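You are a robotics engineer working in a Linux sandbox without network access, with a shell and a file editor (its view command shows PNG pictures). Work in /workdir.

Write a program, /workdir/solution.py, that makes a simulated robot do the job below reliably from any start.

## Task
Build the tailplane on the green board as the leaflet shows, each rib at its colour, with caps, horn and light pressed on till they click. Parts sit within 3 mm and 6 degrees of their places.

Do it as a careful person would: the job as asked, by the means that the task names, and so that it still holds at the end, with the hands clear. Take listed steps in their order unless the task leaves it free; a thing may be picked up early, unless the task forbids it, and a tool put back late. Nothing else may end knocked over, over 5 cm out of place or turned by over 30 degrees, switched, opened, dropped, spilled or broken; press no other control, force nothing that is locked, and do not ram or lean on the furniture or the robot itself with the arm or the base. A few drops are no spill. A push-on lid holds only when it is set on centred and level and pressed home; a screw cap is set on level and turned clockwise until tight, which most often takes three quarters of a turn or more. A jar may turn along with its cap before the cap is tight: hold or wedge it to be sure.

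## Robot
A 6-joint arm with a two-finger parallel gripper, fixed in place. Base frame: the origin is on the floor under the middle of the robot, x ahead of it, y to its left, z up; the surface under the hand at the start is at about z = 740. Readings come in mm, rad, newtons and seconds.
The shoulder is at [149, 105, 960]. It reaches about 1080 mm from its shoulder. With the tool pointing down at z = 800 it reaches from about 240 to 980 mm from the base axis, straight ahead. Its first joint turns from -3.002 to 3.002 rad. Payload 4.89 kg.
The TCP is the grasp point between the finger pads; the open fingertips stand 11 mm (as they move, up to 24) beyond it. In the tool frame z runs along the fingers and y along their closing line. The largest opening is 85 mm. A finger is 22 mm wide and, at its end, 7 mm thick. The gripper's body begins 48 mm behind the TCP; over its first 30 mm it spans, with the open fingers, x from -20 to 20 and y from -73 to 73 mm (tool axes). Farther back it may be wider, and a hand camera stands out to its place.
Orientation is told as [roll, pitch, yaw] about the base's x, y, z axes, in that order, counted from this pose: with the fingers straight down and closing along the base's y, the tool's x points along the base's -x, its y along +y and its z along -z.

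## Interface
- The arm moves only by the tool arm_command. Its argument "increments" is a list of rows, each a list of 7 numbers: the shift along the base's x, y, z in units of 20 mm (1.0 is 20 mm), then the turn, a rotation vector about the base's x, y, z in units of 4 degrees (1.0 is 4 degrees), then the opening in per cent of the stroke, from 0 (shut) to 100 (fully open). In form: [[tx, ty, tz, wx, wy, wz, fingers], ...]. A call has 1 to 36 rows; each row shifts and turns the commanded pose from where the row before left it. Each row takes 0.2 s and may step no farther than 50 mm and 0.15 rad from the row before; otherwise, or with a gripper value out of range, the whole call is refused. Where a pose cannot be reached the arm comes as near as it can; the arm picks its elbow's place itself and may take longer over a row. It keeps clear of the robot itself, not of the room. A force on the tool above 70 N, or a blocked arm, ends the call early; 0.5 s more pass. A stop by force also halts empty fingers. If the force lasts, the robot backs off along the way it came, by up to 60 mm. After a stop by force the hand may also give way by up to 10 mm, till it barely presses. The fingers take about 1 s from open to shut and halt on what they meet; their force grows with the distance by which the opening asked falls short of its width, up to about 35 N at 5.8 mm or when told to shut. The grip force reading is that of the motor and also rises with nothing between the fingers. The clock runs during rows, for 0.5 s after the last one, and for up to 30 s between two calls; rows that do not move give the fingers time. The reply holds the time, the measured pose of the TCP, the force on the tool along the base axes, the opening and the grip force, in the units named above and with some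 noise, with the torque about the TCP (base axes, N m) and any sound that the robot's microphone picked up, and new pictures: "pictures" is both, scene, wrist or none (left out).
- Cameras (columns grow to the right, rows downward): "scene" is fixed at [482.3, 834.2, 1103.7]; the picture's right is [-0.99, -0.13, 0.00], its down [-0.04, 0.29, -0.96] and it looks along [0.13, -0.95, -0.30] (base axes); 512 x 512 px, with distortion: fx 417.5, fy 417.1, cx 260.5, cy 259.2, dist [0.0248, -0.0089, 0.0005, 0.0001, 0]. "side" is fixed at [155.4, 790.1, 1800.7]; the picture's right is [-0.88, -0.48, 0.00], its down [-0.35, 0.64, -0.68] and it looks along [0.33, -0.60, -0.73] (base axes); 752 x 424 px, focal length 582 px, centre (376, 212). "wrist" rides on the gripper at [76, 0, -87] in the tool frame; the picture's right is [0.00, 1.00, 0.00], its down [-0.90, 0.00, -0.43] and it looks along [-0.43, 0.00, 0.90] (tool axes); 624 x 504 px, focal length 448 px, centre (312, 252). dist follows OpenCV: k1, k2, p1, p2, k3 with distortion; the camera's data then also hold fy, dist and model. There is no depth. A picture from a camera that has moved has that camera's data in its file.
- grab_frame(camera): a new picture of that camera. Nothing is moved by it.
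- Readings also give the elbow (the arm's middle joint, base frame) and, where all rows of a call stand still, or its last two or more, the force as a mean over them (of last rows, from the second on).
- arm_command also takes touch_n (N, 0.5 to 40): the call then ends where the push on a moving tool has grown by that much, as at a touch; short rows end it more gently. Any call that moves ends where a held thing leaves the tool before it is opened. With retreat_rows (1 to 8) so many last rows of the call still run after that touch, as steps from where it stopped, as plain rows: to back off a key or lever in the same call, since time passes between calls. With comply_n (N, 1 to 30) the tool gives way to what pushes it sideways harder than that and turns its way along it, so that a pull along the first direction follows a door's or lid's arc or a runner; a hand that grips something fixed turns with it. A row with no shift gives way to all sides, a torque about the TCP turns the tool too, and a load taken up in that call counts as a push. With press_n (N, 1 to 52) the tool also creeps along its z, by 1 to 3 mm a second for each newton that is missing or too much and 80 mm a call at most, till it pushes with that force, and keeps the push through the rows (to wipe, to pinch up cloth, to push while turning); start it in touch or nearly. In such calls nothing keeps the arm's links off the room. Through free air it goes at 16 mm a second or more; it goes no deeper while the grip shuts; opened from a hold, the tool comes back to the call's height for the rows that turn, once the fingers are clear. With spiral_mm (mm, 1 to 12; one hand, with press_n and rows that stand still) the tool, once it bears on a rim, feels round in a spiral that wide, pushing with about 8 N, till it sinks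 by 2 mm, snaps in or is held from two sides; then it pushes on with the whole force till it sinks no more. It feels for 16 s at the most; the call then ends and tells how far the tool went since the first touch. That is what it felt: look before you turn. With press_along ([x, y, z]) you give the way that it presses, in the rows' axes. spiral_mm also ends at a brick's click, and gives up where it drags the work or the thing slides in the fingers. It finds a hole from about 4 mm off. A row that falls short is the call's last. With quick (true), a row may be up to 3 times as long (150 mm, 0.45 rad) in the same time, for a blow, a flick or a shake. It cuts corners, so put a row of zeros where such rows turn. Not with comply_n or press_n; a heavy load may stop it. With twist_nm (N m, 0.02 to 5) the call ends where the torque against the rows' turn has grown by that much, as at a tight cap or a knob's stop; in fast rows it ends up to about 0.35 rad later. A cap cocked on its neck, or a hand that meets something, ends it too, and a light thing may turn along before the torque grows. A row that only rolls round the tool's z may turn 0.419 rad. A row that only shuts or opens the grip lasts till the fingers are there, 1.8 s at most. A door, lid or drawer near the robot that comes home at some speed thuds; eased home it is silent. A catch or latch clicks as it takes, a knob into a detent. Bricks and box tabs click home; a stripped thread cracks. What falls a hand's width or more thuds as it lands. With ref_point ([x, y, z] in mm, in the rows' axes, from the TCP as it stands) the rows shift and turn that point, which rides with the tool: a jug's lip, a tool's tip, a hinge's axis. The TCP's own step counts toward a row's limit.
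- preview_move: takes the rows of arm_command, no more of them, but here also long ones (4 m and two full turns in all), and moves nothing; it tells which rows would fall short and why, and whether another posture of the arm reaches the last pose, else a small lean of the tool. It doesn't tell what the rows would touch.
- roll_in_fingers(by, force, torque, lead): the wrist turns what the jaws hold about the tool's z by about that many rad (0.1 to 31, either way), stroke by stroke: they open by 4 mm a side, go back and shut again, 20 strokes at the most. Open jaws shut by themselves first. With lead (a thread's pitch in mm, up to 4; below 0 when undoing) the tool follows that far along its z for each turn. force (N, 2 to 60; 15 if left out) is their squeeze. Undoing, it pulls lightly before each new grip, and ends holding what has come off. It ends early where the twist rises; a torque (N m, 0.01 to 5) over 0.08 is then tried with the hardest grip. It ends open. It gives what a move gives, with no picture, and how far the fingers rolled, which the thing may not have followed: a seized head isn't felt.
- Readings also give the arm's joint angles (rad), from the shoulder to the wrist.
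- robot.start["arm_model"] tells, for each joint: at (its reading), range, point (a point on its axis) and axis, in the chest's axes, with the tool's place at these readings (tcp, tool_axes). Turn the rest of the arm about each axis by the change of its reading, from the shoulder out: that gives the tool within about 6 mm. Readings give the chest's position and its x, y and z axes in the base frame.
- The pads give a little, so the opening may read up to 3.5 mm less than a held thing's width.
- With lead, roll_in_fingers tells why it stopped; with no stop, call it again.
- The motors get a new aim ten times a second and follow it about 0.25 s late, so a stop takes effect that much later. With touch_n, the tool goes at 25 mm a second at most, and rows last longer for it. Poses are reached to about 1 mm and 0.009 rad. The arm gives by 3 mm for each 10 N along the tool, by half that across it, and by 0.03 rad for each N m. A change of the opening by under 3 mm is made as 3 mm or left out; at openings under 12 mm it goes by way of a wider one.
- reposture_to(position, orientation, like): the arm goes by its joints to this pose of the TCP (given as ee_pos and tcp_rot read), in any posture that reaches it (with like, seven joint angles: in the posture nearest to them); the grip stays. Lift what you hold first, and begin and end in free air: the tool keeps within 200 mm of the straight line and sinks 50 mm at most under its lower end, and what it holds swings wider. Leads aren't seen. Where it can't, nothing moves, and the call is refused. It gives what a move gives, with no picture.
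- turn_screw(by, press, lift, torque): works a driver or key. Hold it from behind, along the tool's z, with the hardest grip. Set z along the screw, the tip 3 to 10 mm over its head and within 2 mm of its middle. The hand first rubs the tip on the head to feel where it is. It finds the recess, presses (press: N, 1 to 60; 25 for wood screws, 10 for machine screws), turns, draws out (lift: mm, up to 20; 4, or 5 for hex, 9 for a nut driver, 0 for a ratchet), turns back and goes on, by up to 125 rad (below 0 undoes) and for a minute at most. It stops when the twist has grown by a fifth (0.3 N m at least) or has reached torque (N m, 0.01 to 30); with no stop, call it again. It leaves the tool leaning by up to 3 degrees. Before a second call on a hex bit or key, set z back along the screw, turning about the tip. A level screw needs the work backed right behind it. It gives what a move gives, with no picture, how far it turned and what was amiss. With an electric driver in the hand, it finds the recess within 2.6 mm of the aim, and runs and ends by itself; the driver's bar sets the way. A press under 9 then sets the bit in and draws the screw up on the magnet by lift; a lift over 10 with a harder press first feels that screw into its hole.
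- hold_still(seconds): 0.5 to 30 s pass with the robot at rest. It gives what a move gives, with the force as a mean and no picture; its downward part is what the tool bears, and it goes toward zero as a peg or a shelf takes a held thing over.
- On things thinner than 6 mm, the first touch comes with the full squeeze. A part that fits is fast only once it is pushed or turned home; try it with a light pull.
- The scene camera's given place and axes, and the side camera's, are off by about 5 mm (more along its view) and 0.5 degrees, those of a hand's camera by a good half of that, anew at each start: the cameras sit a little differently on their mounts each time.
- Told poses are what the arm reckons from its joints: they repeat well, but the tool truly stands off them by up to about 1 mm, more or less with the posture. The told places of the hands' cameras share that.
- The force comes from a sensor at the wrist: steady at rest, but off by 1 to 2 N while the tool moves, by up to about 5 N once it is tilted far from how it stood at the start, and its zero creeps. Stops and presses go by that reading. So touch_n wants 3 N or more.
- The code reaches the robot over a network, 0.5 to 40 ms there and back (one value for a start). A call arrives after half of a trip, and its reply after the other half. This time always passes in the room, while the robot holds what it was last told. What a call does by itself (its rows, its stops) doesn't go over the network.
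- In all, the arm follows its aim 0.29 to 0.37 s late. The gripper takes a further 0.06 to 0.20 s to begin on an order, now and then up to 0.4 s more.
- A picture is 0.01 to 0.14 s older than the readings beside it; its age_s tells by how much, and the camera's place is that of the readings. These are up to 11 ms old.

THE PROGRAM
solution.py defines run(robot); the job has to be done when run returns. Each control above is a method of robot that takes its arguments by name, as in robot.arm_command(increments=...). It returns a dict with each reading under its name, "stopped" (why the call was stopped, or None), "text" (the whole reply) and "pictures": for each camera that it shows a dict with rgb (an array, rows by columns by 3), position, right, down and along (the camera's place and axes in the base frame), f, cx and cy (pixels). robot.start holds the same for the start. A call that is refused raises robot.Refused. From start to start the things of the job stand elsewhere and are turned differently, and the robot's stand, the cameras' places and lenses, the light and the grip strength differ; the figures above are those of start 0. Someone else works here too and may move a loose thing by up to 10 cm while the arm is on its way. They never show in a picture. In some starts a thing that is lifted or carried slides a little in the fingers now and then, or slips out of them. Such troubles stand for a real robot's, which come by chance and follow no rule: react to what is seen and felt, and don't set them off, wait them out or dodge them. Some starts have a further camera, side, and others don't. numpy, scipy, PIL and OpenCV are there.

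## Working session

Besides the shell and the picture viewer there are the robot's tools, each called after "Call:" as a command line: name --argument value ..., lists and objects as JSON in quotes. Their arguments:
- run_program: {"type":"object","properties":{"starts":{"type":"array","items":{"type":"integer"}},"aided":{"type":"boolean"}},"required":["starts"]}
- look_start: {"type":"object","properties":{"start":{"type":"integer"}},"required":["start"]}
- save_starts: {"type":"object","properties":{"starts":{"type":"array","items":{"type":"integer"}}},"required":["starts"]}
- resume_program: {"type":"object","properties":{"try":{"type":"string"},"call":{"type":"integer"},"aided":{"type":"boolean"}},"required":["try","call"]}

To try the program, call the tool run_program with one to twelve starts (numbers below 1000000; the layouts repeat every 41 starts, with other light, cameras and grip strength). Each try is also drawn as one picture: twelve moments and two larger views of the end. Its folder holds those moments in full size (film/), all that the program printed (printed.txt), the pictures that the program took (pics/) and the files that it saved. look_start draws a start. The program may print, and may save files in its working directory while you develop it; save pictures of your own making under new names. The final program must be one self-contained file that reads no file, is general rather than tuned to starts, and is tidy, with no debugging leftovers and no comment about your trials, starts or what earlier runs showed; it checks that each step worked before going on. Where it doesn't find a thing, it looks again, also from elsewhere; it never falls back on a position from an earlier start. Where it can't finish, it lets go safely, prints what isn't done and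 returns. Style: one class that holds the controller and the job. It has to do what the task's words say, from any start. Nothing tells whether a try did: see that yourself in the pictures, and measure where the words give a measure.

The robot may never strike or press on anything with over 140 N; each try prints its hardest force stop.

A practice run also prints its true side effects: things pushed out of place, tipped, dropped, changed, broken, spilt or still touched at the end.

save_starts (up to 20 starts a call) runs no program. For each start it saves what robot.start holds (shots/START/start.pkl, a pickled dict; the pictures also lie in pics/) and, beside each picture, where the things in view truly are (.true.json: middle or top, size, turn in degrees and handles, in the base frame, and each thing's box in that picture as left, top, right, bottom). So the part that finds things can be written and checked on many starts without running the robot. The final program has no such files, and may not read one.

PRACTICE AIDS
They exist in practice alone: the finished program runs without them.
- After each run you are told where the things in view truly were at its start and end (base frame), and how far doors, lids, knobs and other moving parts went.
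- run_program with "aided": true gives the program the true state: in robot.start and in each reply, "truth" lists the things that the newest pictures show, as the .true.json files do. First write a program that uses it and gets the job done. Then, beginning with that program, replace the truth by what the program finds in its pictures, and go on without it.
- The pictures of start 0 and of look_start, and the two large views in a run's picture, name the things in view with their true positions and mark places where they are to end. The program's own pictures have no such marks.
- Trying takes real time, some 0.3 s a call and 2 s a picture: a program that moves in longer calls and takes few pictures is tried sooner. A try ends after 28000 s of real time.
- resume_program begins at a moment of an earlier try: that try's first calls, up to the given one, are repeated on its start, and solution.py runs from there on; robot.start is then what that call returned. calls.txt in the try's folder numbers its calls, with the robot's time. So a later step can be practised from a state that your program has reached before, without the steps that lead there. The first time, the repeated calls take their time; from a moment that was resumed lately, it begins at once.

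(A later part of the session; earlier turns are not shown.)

```bash
cd /workdir; ls; wc -l src/*.py; cat mk.sh; cat src/a_head.py src/g_plan.py
```

```text
__pycache__
dev
mk.sh
pics
runs
shots
solution.py
src
start0
   101 src/a_head.py
   249 src/b_shapes.py
   306 src/c_vision.py
   133 src/d_arm.py
   218 src/e_parts.py
   325 src/f_find.py
   326 src/g_plan.py
   717 src/h_builder.py
  2375 total
#!/bin/bash
# mk.sh [extra dev files]: assembles solution.py
cd /workdir && cat src/*.py "$@" > solution.py && python -m py_compile solution.py && python -m pyflakes solution.py 2>/dev/null | head
"""Builds the tailplane on the green board, in the order of the leaflet.

Every part is a small solid model.  The models are matched to the pictures of the wrist camera
to find the parts, to measure how they sit in the fingers and to check that they are in place.
Lengths are in mm and poses are 4 x 4 matrices in the robot's base frame.  The jig frame has its
origin on the board between the dots: x runs from root to tip, y towards the nose, z up.
"""
import contextlib
import functools
import itertools
import re
from dataclasses import dataclass

import cv2
import numpy as np
from scipy.ndimage import gaussian_filter, maximum_filter1d
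from scipy.optimize import least_squares
from scipy.sparse.csgraph import dijkstra
from scipy.spatial import ConvexHull, KDTree
from scipy.spatial.transform import Rotation

X, Y, Z = np.eye(3)


# ---------------------------------------------------------------- poses

def turn(axis, degrees):
    return Rotation.from_rotvec(np.radians(degrees) * np.asarray(axis, float)).as_matrix()


def pose(xyz=(0, 0, 0), yaw=0.0, rot=None):
    out = np.eye(4)
    out[:3, :3] = turn(Z, yaw) if rot is None else rot
    out[:3, 3] = xyz
    return out


def inv(t):
    return pose(-t[:3, :3].T @ t[:3, 3], rot=t[:3, :3].T)


def apply(t, points):
    return np.asarray(points, float) @ t[:3, :3].T + t[:3, 3]


def shifted(t, by):
    """One pose or a stack of them, moved by one shift or a stack of them."""
    return t + (by @ np.eye(3, 4))[..., None] * (0, 0, 0, 1)


def twist(x):
    """The pose for a shift x[:3] and a rotation vector x[3:] in degrees."""
    return pose(x[:3], rot=turn(x[3:6], 1.0))


def untwist(t):
    return np.r_[t[:3, 3], np.degrees(Rotation.from_matrix(t[:3, :3]).as_rotvec())]


def difference(start, goal):
    """The shift and the turn, both along the outer axes, that lead from one pose to another."""
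    return untwist(pose(goal[:3, 3] - start[:3, 3], rot=goal[:3, :3] @ start[:3, :3].T))


def moved(start, change):
    return pose(start[:3, 3] + change[:3], rot=turn(change[3:], 1.0) @ start[:3, :3])


def nearest_on(path, t):
    """The pose on a path that is most like t."""
    scale = np.array([1, 1, 1, 3, 3, 3]) ** 2
    poses = []
    for start, goal in zip(path, path[1:]):
        change = difference(start, goal)
        share = (difference(start, t) * scale) @ change / (change * scale @ change + 1e-9)
        poses.append(moved(start, change * np.clip(share, 0, 1)))
    return min(poses, key=lambda p: difference(p, t) ** 2 @ scale)


def unit(v):
    return v / (np.linalg.norm(v, axis=-1, keepdims=True) + 1e-12)


def heading(v):
    return np.degrees(np.arctan2(v[1], v[0]))


def wrap(degrees):
    return (degrees + 180.0) % 360.0 - 180.0


def in_batches(function, size, *arrays):
    """Applies a function to the rows of some arrays, a few at a time so that it needs little memory."""
    return np.concatenate([function(*(a[i:i + size] for a in arrays)) for i in range(0, len(arrays[0]) or 1, size)])


def lean(t):
    """The angle between a tool's z and straight down."""
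    return np.degrees(np.arccos(np.clip(-t[2, 2], -1, 1)))


# ---------------------------------------------------------------- planning a grasp

GAPS = np.array([0.0, 1.0, 1.5, 2.0, 3.0, 4.0])
GAP_COSTS = np.array([100.0, 5.0, 3.5, 2.2, 0.7, 0.0])
PICK_MARGINS = {7.0: 0.0, 4.5: 0.4, 2.7: 0.8, 1.8: 3.0}
SKEW_MARGINS = {16.0: 0.0, 11.0: 2.0, 7.0: 5.0, 4.5: 8.0, 2.7: 11.0}
RELEASE_MARGINS = {4.2: 0.0, 1.6: 0.6}
REGRIP_COST = 9.0
ROLL_GAP, ROLL_PRELOAD = 2.2, 2.0


class Relief:
    """The heights of the things round a spot, grown by each of GAPS."""

    def __init__(self, points, low, high):
        heights = height_map(points, low, high)
        self.low, self.size, self.top = np.float32(low), heights.shape, heights.max() + GAPS[-1]
        discs = [cv2.getStructuringElement(cv2.MORPH_ELLIPSE, (2 * int(gap / RELIEF_CELL) + 1,) * 2) for gap in GAPS]
        self.grown = [np.float16(cv2.dilate(heights, disc).ravel() + 0.5 + 0.55 * gap) for disc, gap in zip(discs, GAPS)]

    def under(self, points):
        """The heights under some points."""
        cells = np.moveaxis(np.int32((points[..., :2] - self.low[:2]) / RELIEF_CELL + 0.5), -1, 0)
        return self.grown[0][np.ravel_multi_index(cells, self.size, "clip")]

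    def spare(self, tools, opening):
        """For each tool pose and each gap, how far the hand could sink and still keep that gap."""
        if len(tools) > 200:
            return in_batches(functools.partial(self.spare, opening=opening), 200, tools)
        tools, points = np.float32(tools), hand_points(opening)
        z = tools[:, 2, :3] @ points.T + tools[:, 2, 3:]
        near = z.min(0, initial=np.inf) < max(self.top, z.min(initial=np.inf) + 1)
        z, points = z[:, near], points[near]
        row, col = (np.clip(((tools[:, i, :3] @ points.T + (tools[:, i, 3:] - self.low[i])) / RELIEF_CELL + 0.5)
                            .astype(np.int32), 0, self.size[i] - 1) for i in (0, 1))
        cells = row * self.size[1] + col
        return np.stack([(z - grown[cells]).min(1, initial=np.inf) for grown in self.grown], 1)


def posture_costs(tools, width, shoulder, drop=0.0):
    """The costs of a stack of tool poses as far as they don't depend on the things round about."""
    if len(tools) > 1 and tools.size > 16 * 5000:
        return in_batches(lambda some: posture_costs(some, width, shoulder, drop), (len(tools) + 1) // 2, tools)
    costs = np.full(tools.shape[:-2], np.inf)
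    upright = tools[..., 2, 2] < -0.4
    tools = tools[upright]
    lowest = (tools[:, 2, :3] @ hand_corners(width).T).min(1) + tools[:, 2, 3] + drop
    lifted = tools.copy()
    lifted[:, 2, 3] += 70
    posture = Posture(tools, shoulder)
    possible = posture.reachable & Posture(lifted, shoulder).reachable & (lowest > BENCH_Z + 1.2)
    leaning = np.degrees(np.arccos(np.minimum(-tools[:, 2, 2], 1)))
    costs[upright] = np.where(possible, 0.08 * leaning + 0.001 * leaning ** 2 + 0.004 * np.abs(posture.roll)
                              + 4 * ramp(np.abs(posture.roll), 158, LAST_JOINT_LIMIT), np.inf)
    return costs


def stand_off(tools):
    """Where a straight descent ends; a hand that is tilted sideways goes on from there along its fingers."""
    return shifted(tools, -36 * np.abs(tools[..., 2, 1:2]) * tools[..., :3, 2])


class Site:
    """A part's pose among the things round it, as a place for the hand to come down to.

    margins gives the cost of each gap between the open fingers and the part; drop is the greatest
    height from which the part may be let go.
    """

    def __init__(self, shape, place, points, shoulder, margins, drop=0.0):
        self.shoulder, self.margins, self.drops = shoulder, margins, np.arange(0, drop + 0.1, 1.0)
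        self.own = own = apply(place, shape.skin)
        window = own.min(0) - 200, own.max(0) + 200
        self.tall = points[points[:, 2] > 70]
        self.others = Relief(points, *window)
        self.everything = self.others if margins is RELEASE_MARGINS else Relief(np.vstack([points, own]), *window)

    def stances(self, tools, width):
        """For each tool pose, the least cost for want of room, and the opening and drop that give it."""
        table = np.full((len(tools), len(self.margins), len(self.drops)), np.inf)
        shut = self.others.spare(tools, width)
        some = shut[:, 0] + self.drops[-1] > 0
        openings = np.minimum(width + 2 * np.array(list(self.margins)), FULL_OPENING)
        for i, (opening, cost) in enumerate(zip(openings, self.margins.values())):
            deep = tools[some] @ pose(Z * max(0, fingertip(width) - fingertip(opening)))
            spare = np.minimum(shut[some], self.everything.spare(stand_off(deep), opening))
            tilted = np.abs(deep[:, 2, 1]) > 0.02
            spare[tilted] = np.minimum(spare[tilted], self.others.spare(deep[tilted], opening))
            table[some, i] = (np.where(spare[..., None] + self.drops > 0, GAP_COSTS[:, None], np.inf).min(1)
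                              + cost + 0.5 * self.drops)
        table = table.reshape(len(tools), len(self.margins) * len(self.drops))
        margin, drop = np.divmod(table.argmin(1), len(self.drops))
        return table.min(1), openings[margin], self.drops[drop]

    def choose(self, tools, rough, width, limits):
        """For each row of tool poses, the cost, column and opening of the best one below the row's limit."""
        worth = rough < limits[:, None]
        costs, openings = np.full((2, *rough.shape), np.inf)
        if worth.any():
            costs[worth], openings[worth], _ = self.stances(tools[worth], width)
        best = np.arange(len(rough)), (costs + rough).argmin(1)
        return (costs + rough)[best], best[1], openings[best]

    def admits(self, tool, opening=None):
        """Whether the arm has room and, if an opening is given, the open hand clears the part."""
        posture = Posture(tool, self.shoulder)
        return (posture.reachable and arm_gap(posture, self.tall) >= 0
                and (opening is None or hand_gap(tool, opening, self.own) > 1))


@dataclass
class Plan:
    """A carry: hold is the tool's pose in the part's frame, grasp the same before the fingers shut.

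    Without a goal, the part is only lifted out of where it lies.
    """
    cost: float = np.inf
    grip: Grip = None
    hold: np.ndarray = None
    grasp: np.ndarray = None
    opening: float = FULL_OPENING
    goal: np.ndarray = None
    seating: bool = False
    wall: Wall = None


def harmless_drop(part, goal, seating):
    """From how high a part may be let go over a goal."""
    return part.drop if seating else np.clip(tipping_angle(part.shape, goal) // 8, 1, 5)


def plan_carry(part, start, goal, points, shoulder, seating, skewed=False):
    """The cheapest way to take a part from one pose to another in a single grasp.

    A skewed grasp lets the fingers turn the part as they shut, which reaches farther.
    """
    drop = harmless_drop(part, goal, seating)
    source = Site(part.shape, start, points, shoulder, SKEW_MARGINS if skewed else PICK_MARGINS)
    target = Site(part.shape, goal, points, shoulder, RELEASE_MARGINS, drop)
    turns = np.array([pose(yaw=yaw) for yaw in part.turns])
    angles = list(itertools.product((-20, -10, 0, 10, 20), (-20, 0, 20))) if skewed else [(0, 0)]
    best = Plan(60.0)
    for grip in part.grips:
        holds, costs = grip.holds(part.shape)
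        pads = pose(Z * (fingertip(grip.width) - 5))
        skews = np.array([pads @ twist((0, 0, 0, tip, 0, spin)) @ inv(pads) for tip, spin in angles])

        def grasps_for(some):
            return (turns[:, None] @ some[:, None, None] @ skews).reshape(len(some), len(turns) * len(skews), 4, 4)

        places = goal @ turns @ holds[:, None]
        place_costs = posture_costs(places, grip.width, shoulder, drop) + 22 * seating * (1 + places[..., 2, 2])
        useful = costs + place_costs.min(1) < best.cost
        holds, costs, places, place_costs = (a[useful] for a in (holds, costs, places, place_costs))
        pick_costs = (in_batches(lambda some: posture_costs(start @ grasps_for(some), grip.width, shoulder), 50, holds)
                      + np.tile(0.2 * np.linalg.norm(angles, axis=1), len(turns)))
        bounds = costs + pick_costs.min(1) + place_costs.min(1)
        order = np.argsort(bounds)
        for batch in np.array_split(order, len(order) * len(turns) // 240 + 1):
            if not len(batch) or bounds[batch[0]] > best.cost - 0.2:
                break
            left = best.cost - costs[batch]
            place, placed, _ = target.choose(places[batch], place_costs[batch], grip.width,
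                                             left - pick_costs[batch].min(1))
            grasps = grasps_for(holds[batch])
            pick, picked, opening = source.choose(start @ grasps, pick_costs[batch], grip.width, left - place)
            totals = costs[batch] + place + pick
            for k in np.argsort(totals):
                if totals[k] >= best.cost:
                    break
                i, spin = batch[k], turns[picked[k] // len(skews)]
                if source.admits(start @ grasps[k, picked[k]], opening[k]) and target.admits(places[i, placed[k]]):
                    best = Plan(totals[k], grip, spin @ holds[i], grasps[k, picked[k]], opening[k],
                                goal @ turns[placed[k]] @ inv(spin), seating)
    return best if best.grip else Plan()


def pinches(own, rot, rng, count=90):
    """Random tool poses of one turn with some points between the pads, the widths held and the costs.

    A pinch is good where the two contacts face each other and lie well within the pads.
    """
    local = np.float32(own @ rot)
    tips = rng.choice(local, count) + np.float32(Z * rng.uniform(3, 10, (count, 1)))
    outside = np.maximum(np.abs(local[:, 0] - tips[:, :1]) - 11, local[:, 2] - tips[:, 2:])
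    outward = np.float32([-local[:, 1], local[:, 1]])[:, None]
    outer, inner = (np.where(outside < limit, outward, -1e4) for limit in (1, -2.5))
    faces = inner.max(-1)
    weights = np.exp(np.maximum(inner - faces[..., None], -20) / 0.4)
    contacts = weights @ local / weights.sum(-1)[..., None]
    widths = faces.sum(0)
    costs = (3 * (outer.max(-1) - faces).sum(0) + 0.03 * np.linalg.norm(contacts.mean(0) - local.mean(0), axis=1)
             + np.square(contacts[1] - contacts[0]) @ (70, 0, 30) / (widths + 3) ** 2
             + 3 * ramp(tips[:, 2] - contacts[..., 2].max(0), 6, 2.5))
    widths = np.clip(2 * np.round(widths / 2), 2, FULL_OPENING - 5)
    spots = np.c_[tips[:, 0], (faces[1] - faces[0]) / 2, tips[:, 2] - fingertip(widths)]
    return shifted(pose(rot=rot), spots @ rot.T), widths, costs + 100 * (faces.sum(0) > FULL_OPENING - 6)


def plan_pinch(part, points, shoulder, rng, count=260):
    """Any hold at all on a part that lies awkwardly, good enough to lift it out."""
    site = Site(part.shape, part.pose, points, shoulder, PICK_MARGINS)
    angles = rng.normal(0, (25, 25, 1500 / part.shape.length), (count, 3)) * rng.random((count, 3))
    angles[:, 2] += heading(part.pose[:, 0]) + rng.choice([0, 90, 180, 270], count, p=[0.42, 0.08] * 2)
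    rots = Rotation.from_euler("xyz", angles, degrees=True).as_matrix() @ DOWN
    tools, widths, costs = map(np.concatenate, zip(*[pinches(site.own, rot, rng) for rot in rots]))
    openings = np.zeros(len(tools))
    for width in np.unique(widths):
        some = np.flatnonzero((widths == width) & (costs < 14))
        room, openings[some], _ = site.stances(tools[some], width)
        costs[some] += room + 0.5 * posture_costs(tools[some], width, shoulder)
    costs[openings == 0] = np.inf
    for i in np.argsort(costs)[:50]:
        if costs[i] < 24 and site.admits(tools[i], openings[i]):
            hold = inv(part.pose) @ tools[i]
            return Plan(costs[i], Grip(1, (0, widths[i]), ()), hold, hold, openings[i])
    return Plan()


def roll_start(part, place, wall, shoulder):
    """The pose of the open hand with one fingertip on the top of a part that lies flat against a wall."""
    along, height = apply(inv(wall.foot) @ place, X * part.grips[1].best)[0], part.shape.high[2]
    spot = along, height - FULL_OPENING / 2, fingertip(FULL_OPENING) + ROLL_GAP
    tools = np.array([wall.foot @ pose(spot, rot=turn(Z, yaw) @ DOWN) for yaw in (0, 180)])
    return tools[posture_costs(tools, FULL_OPENING, shoulder).argmin()]


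def plan_to_wall(part, wall, side, points, shoulder, skewed):
    """The carry that lays a part flat before a wall, with its underside towards it."""
    middle, thickness = part.shape.middle, np.ptp(part.shape.corners[:, 1])
    goal = wall.foot @ pose((0, wall.gap, thickness / 2), rot=turn(X, -90) @ turn(Z, side)) @ pose(-middle * (1, 1, 0))
    above, tool = points[points[:, 2] > wall.foot[2, 3] + 1], roll_start(part, goal, wall, shoulder)
    swept = [apply(shifted(goal, -by * wall.foot[:3, 1]), part.shape.skin) for by in np.arange(0, wall.gap - 2, 6)]
    swept += [apply(shifted(tool, by * wall.foot[:3, 1]), hand_points(FULL_OPENING)) for by in (-25, -12, 0, wall.gap + 4)]
    if KDTree(above).query(np.vstack(swept), distance_upper_bound=2)[0].min() < 2:
        return Plan()
    plan = plan_carry(part, part.pose, goal, points, shoulder, False, skewed)
    plan.wall = wall
    return plan


def tipping_places(part, in_hand, opening, points, shoulder):
    """Poses of a held bar on its edge on a trestle, from which it tips on to its next side; the best first."""
    places = []
    for trestle, shift, yaw, tilt in itertools.product(part.trestles, (-22, 0, 22), (0, 180), (-58, 58)):
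        place = pose(rot=turn(Z, yaw) @ turn(X, tilt)) @ pose(-part.shape.middle)
        places.append(trestle @ shifted(place, X * shift + Z * (1 - apply(place, part.shape.corners)[:, 2].min())))
    tools = np.array(places) @ inv(in_hand)
    costs = posture_costs(tools, opening, shoulder)
    for i in np.flatnonzero(np.isfinite(costs)):
        gap = min(hand_gap(tools[i], opening, points), arm_gap(Posture(tools[i], shoulder), points) + 4)
        costs[i] += np.inf if gap < 3 else 0.01 * np.linalg.norm(places[i][:3, 3] - shoulder) - gap
    return [places[i] for i in np.argsort(costs) if costs[i] < np.inf]


def freeing_shifts(part, site):
    """For each of many level directions, the free shift that gives the fingers most room, and its worth."""
    own = apply(part.pose, part.shape.skin)[::len(part.shape.skin) // 200 + 1]
    ways = np.array([turn(Z, heading(part.pose[:, 0]) + angle) @ X for angle in range(0, 360, 10)])
    shifts = ways[:, None] * np.linspace(0.5, 20 + min(0.3 * part.shape.length, 100), 16)[:, None]
    places = own + shifts[:, :, None]
    sunk = np.sum(site.others.under(places) > places[..., 2] + 2.5, axis=-1)
    blocked = np.cumsum((sunk > sunk[:, :1] + 1) | (places[..., 1].mean(-1) < BENCH_Y[0] + 35), axis=1) > 0
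    room = np.zeros(blocked.shape)
    for grip in part.grips:
        holds, costs = grip.holds(part.shape)
        costs = costs + posture_costs(part.pose @ holds, grip.width, site.shoulder)
        for i in np.argsort(costs)[:min(np.isfinite(costs).sum(), 400):25]:
            spare = site.others.spare(shifted(part.pose @ holds[i], shifts.reshape(-1, 3)), grip.width + 14)
            room = np.maximum(room, (spare > 0).mean(1).reshape(room.shape))
    worth = ~blocked * (2 * gaussian_filter(room, (0, 1.5)) + ramp(np.linalg.norm(shifts, axis=-1), 0, 16))
    return shifts[np.arange(len(ways)), worth.argmax(1)], worth.max(1)


def plan_shove(part, points, shoulder, rng):
    """A pose of the shut hand beside a part, or else on it, and a stroke that moves the part into the open."""
    site, own, count = Site(part.shape, part.pose, points, shoulder, PICK_MARGINS), apply(part.pose, part.shape.skin), 9000
    shifts, worth = freeing_shifts(part, site)
    way, spots = rng.choice(len(shifts), count, p=np.exp(2 * worth) / np.exp(2 * worth).sum()), rng.choice(own, count)
    run_up = unit(shifts[way]) * rng.uniform(0, 24, (count, 1))
    hands = np.array([pose(Z * (fingertip(0) - 6), rot=turn(Z, yaw) @ DOWN) for yaw in range(0, 360, 10)])
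    tools, strokes = shifted(rng.choice(hands, count), spots - run_up), run_up + shifts[way]
    free = np.min([site.others.spare(shifted(tools, share * strokes), 0.0)[:, 2] for share in np.linspace(0, 1, 6)], 0)
    tools = shifted(tools, Z * np.maximum(-free, 0)[:, None])
    landing = -site.everything.spare(tools, 0.0)[:, 2]
    off_centre = np.abs(np.cross(spots - own.mean(0), unit(run_up))[:, 2]) / part.shape.length
    costs = (0.1 * posture_costs(tools, 0.0, shoulder) - worth[way] + 2 * off_centre + rng.normal(0, 0.1, count) + rng.normal(0, 0.5, len(shifts))[way]
             + np.where(landing > 0.1, rng.uniform(1.5, 5) + 9 * (landing < 3), ramp(-free, 1, 2.5) + 9 * (free < -2.5)))
    return tools[costs.argmin()], strokes[costs.argmin()]


def plan_chain(part, stages, points, shoulder, skewed=False):
    """The first carry of the cheapest chain that takes a part to its seat by way of some stages.

    Carries are worked out in full only once their rough cost puts them on the best chain.
    """
    places = [part.pose, *stages, part.target]
    last = len(places) - 1
    drawn_in = shifted(part.pose, -150 * skewed * unit((part.pose[:3, 3] - shoulder) * (1, 1, 0)))
    turns = np.array([pose(yaw=yaw) for yaw in part.turns])
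    drops = [0, *(harmless_drop(part, stage, False) for stage in stages), part.drop]
    costs = np.full((last + 1, last + 1), np.inf)
    for grip in part.grips:
        holds, own = grip.holds(part.shape)
        picks, puts = (np.array([posture_costs(place @ turns @ holds[:, None], grip.width, shoulder, drop * putting).min(1)
                                 for place, drop in zip([drawn_in, *places[1:]], drops)]) for putting in (0, 1))
        costs = np.minimum(costs, [(own + pick + puts).min(1) for pick in picks])
    spots = np.array([apply(place, part.shape.middle) for place in places])
    shaky = [0, *(100 / tipping_angle(part.shape, stage) for stage in stages), 0]
    tolls = REGRIP_COST + 0.01 * np.linalg.norm(spots - spots[:, None], axis=-1) + shaky
    costs, plans = costs + tolls + 4, {}
    while True:
        before = dijkstra(costs, indices=0, return_predecessors=True)[1]
        if before[last] < 0:
            return Plan()
        chain = [last]
        while chain[0] > 0:
            chain.insert(0, before[chain[0]])
        unknown = [pair for pair in zip(chain, chain[1:]) if pair not in plans]
        if not unknown:
            return plans[0, chain[1]]
        i, j = unknown[0]
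        plans[i, j] = plan_carry(part, places[i], places[j], points, shoulder, j == last, skewed and i == 0)
        costs[i, j] = plans[i, j].cost + tolls[i, j]
```

```bash
cd /workdir; cat src/h_builder.py
```

```text
# ---------------------------------------------------------------- the job

SURFACE_Z = 740.0
CRUISE_Z = 80.0


class Trouble(Exception):
    """A step did not work out."""


class NoWay(Trouble):
    """The arm has no free way to a pose."""


class NoGrip(Trouble):
    """A part can't be gripped as it lies."""


class TailplaneBuilder:
    """Drives the arm and keeps track of the bench.  All poses in here are in the jig frame."""

    def __init__(self, robot):
        self.robot = robot
        self.jig = pose((0, 0, SURFACE_Z - BENCH_Z))
        self.clicked = False
        self.read(robot.start)
        self.aim, self.opening = self.tool, FULL_OPENING
        self.mount = inv(self.jig @ self.tool) @ View(robot.start["pictures"]["wrist"]).told
        self.mount_error, self.gains = np.eye(4), np.ones(3)
        self.board = Thing("board", board_shape(), np.eye(4))
        self.holders = Thing("holders", holders_shape(), np.eye(4))
        self.room = Thing("room", room_shape())
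        self.leaflet = Thing("leaflet", leaflet_shape())
        self.parts = make_parts()
        self.held = self.in_hand = None
        self.rng = np.random.default_rng(0)

    # ------------------------------------------------------------ moving

    def read(self, reply):
        self.reply = reply
        measured = pose(reply["ee_pos"], rot=Rotation.from_euler("xyz", reply["tcp_rot"]).as_matrix() @ DOWN)
        self.tool = inv(self.jig) @ measured
        self.force = self.jig[:3, :3].T @ reply["force"]
        self.clicked |= bool(re.search(r"heard:.*(snap|click)", reply["text"]))

    @property
    def shoulder(self):
        arm = self.robot.start
        return apply(inv(self.jig), np.add(arm["chest position"], arm["arm_model"]["point"][0]))

    def follow(self, path, step=40.0, **guards):
        """Moves the aim through some poses; returns why the arm stopped on the way, or None."""
        poses = [self.aim]
        for goal in path:
            start = poses[-1]
            change = difference(start, goal)
            count = int(max(np.linalg.norm(change[:3]) / step, np.linalg.norm(change[3:]) / 7.5)) + 1
            poses += [moved(start, change * (i + 1) / count) for i in range(count)]
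        for first in range(0, len(poses) - 1, 36):
            chunk = poses[first:first + 37]
            changes = [difference(self.jig @ a, self.jig @ b) for a, b in zip(chunk, chunk[1:])]
            rows = [[*c[:3] / 20, *c[3:] / 4, self.opening / FULL_OPENING * 100] for c in changes]
            try:
                self.read(self.robot.arm_command(increments=np.array(rows).tolist(), **guards))
            except self.robot.Refused as refusal:
                raise Trouble(f"a move was refused ({refusal})") from refusal
            stopped = self.reply["stopped"]
            self.aim = chunk[-1]
            if stopped:
                self.aim = nearest_on(chunk, self.tool) if "row's line" in stopped else self.tool
            if self.held is not None and (self.reply["width"] < 1.5 or "left the tool" in (stopped or "")):
                part, self.held = self.held, None
                row = np.argmin([np.linalg.norm((t - self.tool)[:3, 3]) for t in chunk])
                part.lose(chunk[max(row - 2, 0)] @ self.in_hand)
                raise Trouble(f"the {part.name} slipped out of the fingers")
            if stopped:
                return stopped
        return None

    def settle(self, goal, reach=0.0):
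        """Goes to a pose in free air and trims the aim till points that far off are near their places."""
        for _ in range(3):
            if self.follow([goal, goal]):
                raise Trouble("the hand met something")
            error = difference(goal, self.tool)
            if np.abs(error[:3]).max() < 0.65 and np.abs(error[3:]).max() < max(0.3, np.degrees(0.6 / (reach + 35))):
                return
            self.aim = moved(self.aim, error * np.where(np.abs(error) > [1.2] * 3 + [0.6] * 3, 1, 0.6))
        self.aim = goal

    def obstacles(self, *without):
        things = [self.board, self.holders, self.room, self.leaflet, *self.parts]
        return np.vstack([apply(t.pose, t.shape.skin) for t in things
                          if t.pose is not None and t is not self.held and t not in without])

    def is_free(self, tool, points):
        """Whether arm, hand and what it holds keep well away from some points in this pose."""
        posture = Posture(tool, self.shoulder)
        if not posture.reachable or arm_gap(posture, points) < 0 or hand_gap(tool, self.opening, points) < 8:
            return False
        if self.held is None:
            return True
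        local, shape = apply(inv(tool @ self.in_hand), points), self.held.shape
        return not np.any(np.all((local > shape.low - 10) & (local < shape.high + 10), axis=1))

    @property
    def cruise(self):
        """A height at which the hand passes over all the parts."""
        return max([CRUISE_Z] + [apply(part.pose, part.shape.corners)[:, 2].max() + 16
                                 for part in self.parts if part.pose is not None and part is not self.held])

    def raised(self, tool, height=None):
        """The pose lifted till neither the hand nor what it holds reaches below a height."""
        height = self.cruise if height is None else height
        corners = hand_corners(min(self.opening, 11))
        if self.held is not None:
            corners = np.vstack([corners, apply(self.in_hand, self.held.shape.corners)])
        return shifted(tool, Z * max(0, height - apply(tool, corners)[:, 2].min()))

    def skimming(self, path):
        """A path with the held part no higher than it takes to pass over what is near, so that it can't fall far."""
        points, tops = self.obstacles()[::3], []
        own = np.vstack([hand_corners(self.reply["width"]), apply(self.in_hand, self.held.shape.points[::4])])
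        for tool in path:
            outline = apply(tool, own)
            outline = outline[outline[:, 2] < outline[:, 2].min() + 50, :2]
            near = KDTree(outline).query(points[:, :2], distance_upper_bound=35)[0] < 35
            tops.append(points[near, 2].max(initial=BENCH_Z))
        heights = np.minimum(maximum_filter1d(tops, 3) + 15 + 0.02 * self.held.shape.length, self.cruise)
        low = [self.raised(shifted(tool, -500 * Z), height) for tool, height in zip(path, heights)]
        low[0] = shifted(low[0], Z * max(0, (self.aim - low[0])[2, 3]))
        return low[:1] * 2 + low[:-1] + path[-1:]

    def route(self, goal):
        """A way up, across and down that keeps clear of the tall things."""
        points, cruise = self.obstacles(), self.cruise
        points = points[points[:, 2] > CRUISE_Z - 20]
        ends = np.array([self.raised(t) for t in (self.aim, goal)])

        def drawn_in(tool, by):
            return shifted(tool, -by * unit((tool[:3, 3] - self.shoulder) * (1, 1, 0)))

        def is_free(tool):
            return np.linalg.norm((ends - tool)[:, :3, 3], axis=1).min() < 25 or self.is_free(tool, points)

        for higher, nearer in ((0, 0), (0, 60), (60, 0), (60, 60), (0, 140), (140, 60), (140, 140), (260, 140)):
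            ways = [self.raised(drawn_in(t, nearer), cruise + higher) for t in ends]
            stops = [ends[0], *ways, ends[1]] if higher or nearer else ends
            path = [ends[0]] + [t for a, b in zip(stops, stops[1:]) for t in sweep(a, b, self.shoulder)]
            if all(map(is_free, path)):
                low = path if higher or self.held is None else self.skimming(path)
                return (low if low is path or all(map(is_free, low[3:])) else path) + [goal]
        raise NoWay("there is no free way")

    def travel(self, goal):
        stopped = self.follow(self.route(goal) + [goal])
        if stopped:
            raise NoWay(f"the arm was stopped on its way ({stopped})")
        self.aim = self.tool

    def rise(self):
        self.follow([self.raised(self.aim)] * 2, step=25)

    def set_opening(self, opening):
        self.opening = np.clip(opening, 0, FULL_OPENING)
        self.follow([self.aim])

    # ------------------------------------------------------------ seeing

    def take_view(self):
        view = View(self.robot.grab_frame(camera="wrist")["pictures"]["wrist"])
        view.camera = inv(self.jig) @ view.told @ self.mount_error
        view.balance(self.gains)
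        fingers = finger_shape(round(2 * self.reply["width"]) / 2)
        hand = Canvas(view).draw(fingers, inv(self.mount @ self.mount_error), HAND).owner == HAND
        view.hand = cv2.dilate(np.uint8(hand), np.ones((5, 5))) > 0
        return view

    def look_at(self, target, distance, swing=0.0, tilt=0.0):
        """A list with a view of a point from about that distance, or none if there is no room.

        The tool is swung about the vertical and tilted outward by about the given angles.
        """
        points = self.obstacles()
        outward = heading(np.asarray(target) - self.shoulder)
        self.opening = FULL_OPENING
        for farther, tilted, swung in itertools.product((0, 70, 150), (0, 12, -12, 24), (0, 30, -30, 60)):
            rot = turn(Z, outward + swing + swung) @ turn(Y, -tilt - tilted) @ DOWN
            tool = pose(target - rot @ apply(self.mount, Z * (distance + farther)), rot=rot)
            if self.is_free(tool, points) and self.raised(tool)[2, 3] < tool[2, 3] + 1:
                with contextlib.suppress(Trouble):
                    self.travel(tool)
                    return [self.take_view()]
        return []

    def look_round(self, target, distance):
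        """Views of a spot from three sides and from above."""
        return [view for swing, tilt in ((-120, 5), (0, 10), (0, -22), (120, 5))
                for view in self.look_at(target, distance, swing, tilt)]

    def survey(self):
        """Views of the whole bench."""
        spots = [(x, -130) for x in (-370, -120, 130, 370)] + [(540, -20)]
        spots += [(x, 130) for x in (390, 130, -130, -370)]
        return [view for x, y in spots for view in self.look_at(np.array([x, y, BENCH_Z]), 400, tilt=-12)]

    def scenes(self, views, *without):
        """The views, each with a depth picture of all that is known to stand on the bench."""
        things = [t for t in (self.board, self.holders, self.leaflet, *self.parts)
                  if t.pose is not None and t is not self.held and t not in without]
        scenes = [(view, Canvas(view)) for view in views]
        for (view, canvas), (owner, thing) in itertools.product(scenes, enumerate(things)):
            canvas.draw(thing.shape, inv(view.camera) @ thing.pose, owner)
        return scenes

    def move_jig(self, by, views=()):
        """Moves the jig frame, while the arm and the given views stay where they are."""
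        self.jig = self.jig @ by
        self.tool, self.aim = inv(by) @ self.tool, inv(by) @ self.aim
        for view in views:
            view.camera = inv(self.jig) @ view.told @ self.mount_error

    def find_board(self):
        """Puts the jig frame roughly on the green board."""
        views = [View(picture) for picture in self.robot.start["pictures"].values()]
        for view in views:
            view.balance(grey_gains(view.rgb.reshape(-1, 3)))
        self.move_jig(np.eye(4), views)
        outward = heading(self.tool[:3, 3] - self.shoulder)
        guess, _ = spot_board(views, self.shoulder)
        targets = [guess[:3, 3]] + [self.shoulder * (1, 1, 0) + 720 * turn(Z, outward + side)[:, 0]
                                    for side in (0, -35, 35, -70, 70)]
        for target in targets:
            self.follow([self.raised(self.aim, 310)])
            views = self.look_at(target, 490)
            found, share = spot_board(views, self.shoulder)
            if share > 0.2 and np.linalg.norm(found[:3, 3] - target) > 60:
                views += self.look_at(found[:3, 3], 490)
                found, share = spot_board(views, self.shoulder)
            if share > 0.5:
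                self.move_jig(found, views)
                self.gains = grey_gains(np.vstack([bench_colours(view) for view in views]))
                match = align(self.board.shape, [(v, Canvas(v)) for v in views],
                              lambda x, view: inv(view.camera) @ twist(x), (10, 10, 2, 0.1, 0.1, 3),
                              {0: 15, 1: 15, 5: 4})
                self.move_jig(twist(match.x * (1, 1, 1, 0, 0, 1)), views)
                self.room.pose = np.eye(4)
                return views
        raise Trouble("the green board is nowhere to be seen")

    def calibrate(self, views):
        """Fits the jig frame and the wrist camera's mounting to views of the board."""
        sigma = (3, 3, 2, 0.01, 0.01, 1, 3, 3, 3, 0.4, 0.4, 0.4)
        for view in views:
            view.balance(self.gains)
        scenes = []
        for view in views:
            seen = align(self.board.shape, [(view, Canvas(view))], lambda x, v: inv(v.camera) @ twist(x),
                         (4, 4, 2, 0.3, 0.3, 1), {0: 9, 1: 9, 5: 1.5})
            scenes.append((view, inv(view.camera) @ twist(seen.x)))
        marks = self.board.shape.points[::40]

        def place(x, view):
            return inv(view.camera @ twist(x[6:])) @ twist(x[:6])

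        def misses(x):
            errors = [(v.pixels(apply(place(x, v), marks)) - v.pixels(apply(seen, marks))).ravel()
                      for v, seen in scenes]
            return np.r_[np.concatenate(errors) / 5, x / sigma]

        start = least_squares(misses, np.zeros(12), loss="soft_l1", f_scale=0.5).x
        match = align(self.board.shape, [(v, Canvas(v)) for v in views], place, sigma, start=start, rounds=5)
        self.mount_error = self.mount_error @ twist(match.x[6:])
        self.move_jig(twist(match.x[:6] * (1, 1, 1, 0, 0, 1)), views)
        return match

    def locate(self, part, views, window=(BENCH_X, BENCH_Y), anyhow=False):
        """Looks for a part in its holders, upright on the bench, lying, and if need be in any pose."""
        if not views:
            return 0.0
        scenes = self.scenes(views, part)
        others = [other for other in self.parts if other is not part and other.pose is not None]
        homes = [h for h in part.homes if all(np.linalg.norm((h - other.pose)[:3, 3]) > 8 for other in others)]
        homes += [] if part.pose is None else [part.pose]
        best = max((sight(part.shape, home, scenes, level(3, 1.5)) for home in homes),
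                   key=lambda s: s.merit, default=Sighting(None))
        for rests, lead in ((part.rests[:1], 1.15), (part.rests[1:], 1.15 if anyhow else 1.4)):
            if best.merit < (0.7 if anyhow else 0.5):
                found = search(part, rests, scenes, window, others)
                best = found if found.merit > lead * best.merit else best
        if anyhow and best.merit < 0.7:
            found = steadied(part, hunt(part.shape, scenes, self.obstacles(part), window, self.rng), scenes)
            best = found if found.merit > 1.1 * best.merit else best
< truncated lines 295-419 >
... (least > 12) * np.minimum(least, 120) * (1 - off_reach / 400)
            for _ in range(3):
                if worth.any():
                    spot = spots[worth.argmax()]
                    stages.append((worth.max(), shifted(rest, np.r_[low + spot * cell, 0])))
                    worth[np.linalg.norm(spots - spot, axis=1) * cell < 200] = 0
        return [stage for _, stage in sorted(stages, key=lambda stage: -stage[0])]

    def next_carry(self, part):
        """The plan that takes a part to its seat, or to where it can be gripped better."""
        points = self.obstacles(part)
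        plan = plan_carry(part, part.pose, part.target, points, self.shoulder, True)
        if plan.cost < 20:
            return plan
        aloft = shifted(part.pose, 150 * Z + 200 * unit((self.shoulder - part.pose[:3, 3]) * (1, 1, 0)))
        steady = part.nearest_rest(part.pose)[2, :3] @ part.pose[2, :3] > 0.99
        for skewed in (False, True)[:1 + steady]:
            if not plan_carry(part, part.pose, aloft, points, self.shoulder, False, skewed).grip:
                continue
            plans = [plan_chain(part, self.stages(part, part.rests), points, self.shoulder, skewed)]
            if not plans[0].grip:
                plans += [plan_to_wall(part, wall, side, points, self.shoulder, skewed)
                          for wall in part.walls for side in (0, 180)]
            plan = min(plans, key=lambda plan: plan.cost)
            if plan.grip:
                return plan
        plan = plan_pinch(part, points, self.shoulder, self.rng)
        if not plan.grip:
            raise NoGrip(f"there is no way to grip the {part.name}")
        return plan

    # ------------------------------------------------------------ handling

    def take(self, part):
        """Looks closely at a part, grips it and lifts it; returns the plan that it follows."""
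        for _ in range(3):
            plan, before = self.next_carry(part), part.pose
            grasp = part.pose @ plan.grasp
            self.opening = plan.opening
            above = self.raised(shifted(grasp, 50 * Z))
            behind = self.raised(grasp @ pose(-Z * min((above - grasp)[2, 3] / -grasp[2, 2], 150)))
            self.travel(behind if self.is_free(behind, self.obstacles()) else above)
            self.confirm(part, self.take_view())
            if part.shape.distance(before, part.pose) < 3:
                break
        grasp = part.pose @ plan.grasp
        ready, deepest = stand_off(grasp), grasp @ pose(Z * plan.grip.sink)
        self.follow([shifted(ready, Z * (self.aim - ready)[2, 3]), shifted(ready, 40 * Z)])
        self.settle(shifted(ready, 40 * Z))
        if self.follow([ready, deepest, deepest], step=5, touch_n=7) and self.tool[2, 3] > grasp[2, 3] + 1.5:
            part.lose(part.pose)
            raise Trouble(f"the fingers met something beside the {part.name}")
        error = untwist(inv(self.tool) @ grasp)
        self.set_opening(0.0)
        least, most = (0, plan.grip.width + 4) if plan.goal is None else plan.grip.width + np.array([-4.5, 2.5])
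        if not max(least, 1.5) < self.reply["width"] < most:
            self.set_opening(plan.opening)
            self.follow([ready])
            part.lose(part.pose)
            raise Trouble(f"the fingers missed the {part.name}")
        self.held, self.in_hand = part, twist(error * (1, 0, 1, 0, 1, 0)) @ inv(plan.hold)
        self.follow([shifted(self.aim, 14 * Z)], step=7)
        return plan

    def lower(self, goal, drop):
        """Lowers the held part till it is drop above its goal; returns by how much it falls short.

        Where a chamfer pushes the part aside, the hand gives way.
        """
        tool = goal @ inv(self.in_hand)
        above = shifted(tool, Z * (self.held.entry + 5))
        self.follow([shifted(above, Z * (self.aim - above)[2, 3]), above])
        self.settle(above, np.linalg.norm(apply(self.in_hand, self.held.shape.corners), axis=1).max())
        idle, depth, pushed = self.force, tool[2, 3] + drop, False
        for attempt in range(14):
            push = self.force - idle
            if attempt == 0 or (pushed and np.linalg.norm(push) < 2.5):
                self.follow([shifted(self.aim, Z * (depth - (0 if drop else 1.5) - self.aim[2, 3]))] * 2,
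                            step=3.5, touch_n=9)
                pushed = False
            else:
                aside = np.clip(push[:2] / 5, -1.2, 1.2) * (np.abs(push[:2]) > 1.5)
                if push[2] > 14 and not aside.any():
                    break
                self.follow([shifted(self.aim, np.r_[aside, -2.0 * (push[2] < 14)])] * 2)
                pushed = True
            if self.tool[2, 3] - depth < 1.3:
                break
        return self.tool[2, 3] - depth

    def push(self, forces):
        """Pushes straight down with growing forces till something clicks."""
        for force in forces:
            if not self.clicked:
                self.follow([self.aim] * 7, press_n=force, press_along=[0, 0, -1])
                self.aim = shifted(self.tool, -Z * force / 2.6)
        self.follow([shifted(self.tool, Z)])
        self.aim = self.tool

    def let_go(self, opening, place):
        self.held.pose, self.held = place, None
        self.set_opening(opening)
        self.follow([stand_off(self.aim)] + [self.raised(stand_off(self.aim))] * 2, step=25)

    def put(self, plan):
        """Carries the held part to the goal of its plan, sets it in and lets go."""
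        part = self.held
        self.clicked = False
        most = harmless_drop(part, plan.goal, plan.seating)
        site = Site(part.shape, plan.goal, self.obstacles(), self.shoulder, RELEASE_MARGINS, most + 2 * (most > 0) + plan.grip.sink)
        for attempt in range(3):
            hover = shifted(plan.goal, Y * 14 * (part.shape.length > 250))
            self.travel(self.raised(hover @ inv(self.in_hand)))
            view = self.take_view()
            self.gauge(view)
            off_centre = apply(self.in_hand, plan.hold[:3, 3])[1]
            tool = plan.goal @ inv(self.in_hand) @ pose(Y * off_centre)
            (cost,), (opening,), (drop,) = site.stances(tool[None], plan.grip.width)
            if cost == np.inf or not site.admits(tool):
                raise Trouble(f"the {part.name} sits badly in the fingers")
            goal = self.offset_seen(part.carrier or self.board, view) @ plan.goal if plan.seating else plan.goal
            short = self.lower(goal, drop)
            if short < (3.5 if part.carrier else 1.8) + 2 * attempt or self.clicked or not plan.seating:
                break
        else:
            raise Trouble(f"the {part.name} does not go in")
        pressed = plan.seating and part.carrier is not None
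        if pressed and not drop:
            self.push([22])
        self.let_go(opening + self.reply["width"] - plan.grip.width, plan.goal)
        if pressed and not self.clicked:
            self.tamp(part, (25, 38, 51))
        if pressed and not self.clicked:
            raise Trouble(f"the {part.name} has not clicked")
        part.placed = plan.seating

    def tamp(self, part, forces):
        """Presses a part down with the shut fingers."""
        crown = apply(part.pose, part.crown)
        tools = np.array([pose(crown + Z * fingertip(0), rot=turn(Z, yaw) @ DOWN) for yaw in range(0, 360, 30)])
        site = Site(part.shape, part.pose, self.obstacles(part), self.shoulder, RELEASE_MARGINS)
        room = np.minimum(site.others.spare(tools, 0.0)[:, 3], 6)
        tool = tools[np.argmin(posture_costs(tools, 0.0, self.shoulder) - room)]
        self.opening = 0.0
        self.travel(shifted(tool, 25 * Z))
        self.settle(shifted(tool, 14 * Z))
        self.follow([shifted(tool, -4 * Z)] * 2, step=3, touch_n=5)
        self.push(forces)
        self.rise()

    def stand_up(self, part, wall):
        """Pushes a flat part against a wall with one fingertip and rolls it upright there."""
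        thickness, height = np.ptp(part.shape.corners, axis=0)[1:]
        tool, away = roll_start(part, part.pose, wall, self.shoulder), wall.foot[:3, 1]
        start = shifted(tool, away * (wall.gap + 4))
        part.lose(part.pose)
        self.opening = FULL_OPENING
        self.travel(shifted(start, 35 * Z))
        self.settle(shifted(start, 20 * Z))
        if self.follow([start, start], step=5, touch_n=7) and self.tool[2, 3] > start[2, 3] + 2:
            raise Trouble(f"the fingers met something beside the {part.name}")
        self.follow([shifted(tool, -4 * away)] * 2, step=3, touch_n=7)
        radius, corner = height - ROLL_PRELOAD - ROLL_GAP, shifted(self.tool, -away * height - Z * ROLL_GAP)
        arc = [shifted(corner, away * (radius * np.cos(a) + (thickness - ROLL_GAP) * np.sin(a))
                       + Z * (radius * np.sin(a) + ROLL_GAP * np.cos(a))) for a in np.radians(np.linspace(0, 87, 22))]
        self.follow(arc[:1] + arc + arc[-1:] + [shifted(arc[-1], 8 * Z)], step=3)
        self.rise()

    def roll_over(self):
        """Turns the held bar on to its next side."""
        part, opening = self.held, self.reply["width"] + 11
        for place in tipping_places(part, self.in_hand, opening, self.obstacles(), self.shoulder)[:8]:
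            with contextlib.suppress(NoWay):
                self.travel(self.raised(place @ inv(self.in_hand), 35))
                self.gauge(self.take_view())
                tool = place @ inv(self.in_hand)
                self.settle(shifted(tool, 12 * Z))
                self.follow([tool, tool], step=4, touch_n=4)
                self.let_go(opening, place)
                return part.lose(place)
        raise Trouble(f"there is no room to roll the {part.name} over")

    def shove(self, part):
        """Pushes a part a little way into the open with the shut fingers, or drags it by its top."""
        tool, stroke = plan_shove(part, self.obstacles(part), self.shoulder, self.rng)
        part.lose(shifted(part.pose, stroke / 2))
        self.opening = 0.0
        self.travel(shifted(tool, 45 * Z))
        self.settle(shifted(tool, 40 * Z))
        if self.follow([tool, tool], step=5, touch_n=4):
            tool = shifted(self.tool, -1.5 * Z)
        self.follow([tool, shifted(tool, stroke), shifted(tool, stroke)], step=5, touch_n=14)
        self.follow([shifted(self.tool, Z - 3 * unit(stroke))])
        self.rise()

    def set_aside(self):
        """Puts the held part down on the bare bench, tilted so that it settles well, or else where the hand is."""
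        part, width = self.held, self.reply["width"]
        self.rise()
        place = self.tool @ self.in_hand
        places = [pose(rot=turn(X, tilt) @ turn(Z, -heading(place[:, 0]))) @ place for tilt in (0, -20, 20, -42, 42)]
        place = min(places[:1] + [p for p in places if lean(p @ inv(self.in_hand)) < 50], key=part.falls_to)
        place = shifted(place, Z * (BENCH_Z - apply(place, part.shape.corners)[:, 2].min()))
        tools = np.reshape(self.stages(part, [place]), (-1, 4, 4)) @ inv(self.in_hand)
        costs = (posture_costs(tools, width, self.shoulder, 30) + 0.6 * np.arange(len(tools))
                 + 0.02 * np.linalg.norm((tools - self.tool)[:, :3, 3], axis=1))
        for tool in tools[np.argsort(costs)[:np.isfinite(costs).sum()]]:
            if hand_gap(self.raised(tool, BENCH_Z + 4), min(width + 14, FULL_OPENING), self.obstacles()) > 3:
                with contextlib.suppress(NoWay):
                    self.travel(self.raised(tool, 20))
                    break
        self.follow([shifted(self.aim, -Z * (self.aim[2, 3] - BENCH_Z))], step=4, touch_n=4)
        self.let_go(width + 14, self.tool @ self.in_hand)
        part.lose(part.pose)

    # ------------------------------------------------------------ the job

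    def prepare(self):
        """Finds the board, the leaflet's stand and the parts."""
        views = self.find_board()
        for x, distance, swing, tilt in ((0, 330, 0, -25), (-60, 260, 75, 0), (60, 260, -75, 0), (0, 250, 0, 15)):
            views += self.look_at(x * X, distance, swing, tilt)
        self.calibrate(views)
        views += self.survey()
        leaflet = spot_leaflet(self.leaflet.shape, self.scenes(views))
        if leaflet.support < 0.25:
            views += [view for x in (-250, 0, 250) for view in self.look_at(np.array([x, 150, BENCH_Z]), 480, tilt=-12)]
            leaflet = spot_leaflet(self.leaflet.shape, self.scenes(views))
        self.leaflet.pose = leaflet.pose
        for part in sorted(self.parts, key=lambda part: part.name == "root block"):
            self.locate(part, views)

    def carry(self, part):
        """Brings a part to its seat or, failing that, to where it is easier to get at."""
        if part.pose is None:
            self.find_again(part)
        try:
            plan = self.take(part)
        except NoGrip:
            return self.shove(part)
        if plan.goal is None:
            return self.set_aside()
        if part.trestles and self.reply["width"] > plan.grip.width + 0.45:
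            return self.roll_over()
        self.put(plan)
        if plan.wall:
            self.stand_up(part, plan.wall)

    def attempt(self, action, *things):
        """Tries something and tells whether it went well; if not, the hand is emptied and lifted."""
        try:
            action(*things)
            return True
        except Trouble as trouble:
            print(f"Trouble: {trouble}.")
        self.clear_hand()
        return False

    def clear_hand(self):
        with contextlib.suppress(Trouble):
            if self.held is not None:
                self.set_aside()
        self.rise()

    def mount_part(self, part):
        """Carries a part till it is in its seat or has given trouble too often."""
        troubles = 0
        for _ in range(14):
            if part.placed or troubles > 5:
                return
            troubles += not self.attempt(self.carry, part)

    def build(self):
        self.prepare()
        for step in sorted({part.step for part in self.parts}):
            due = [part for part in self.parts if part.step <= step]
            for tolerance in (3.0, 4.0, 5.0):
                for part in due:
                    self.mount_part(part)
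                self.check(due, step, tolerance)
                if all(part.placed for part in due):
                    break
            else:
                raise Trouble(f"step {step} of the leaflet could not be finished")

    def run(self):
        try:
            self.build()
        except Trouble as trouble:
            print(f"Stopped: {trouble}.")
        finally:
            missing = [part.name for part in self.parts if not part.placed]
            print(f"Not in place: {', '.join(missing)}." if missing else "The tailplane is built.")
            self.clear_hand()
            self.follow([self.raised(self.aim, 200)])


def run(robot):
    TailplaneBuilder(robot).run()
```

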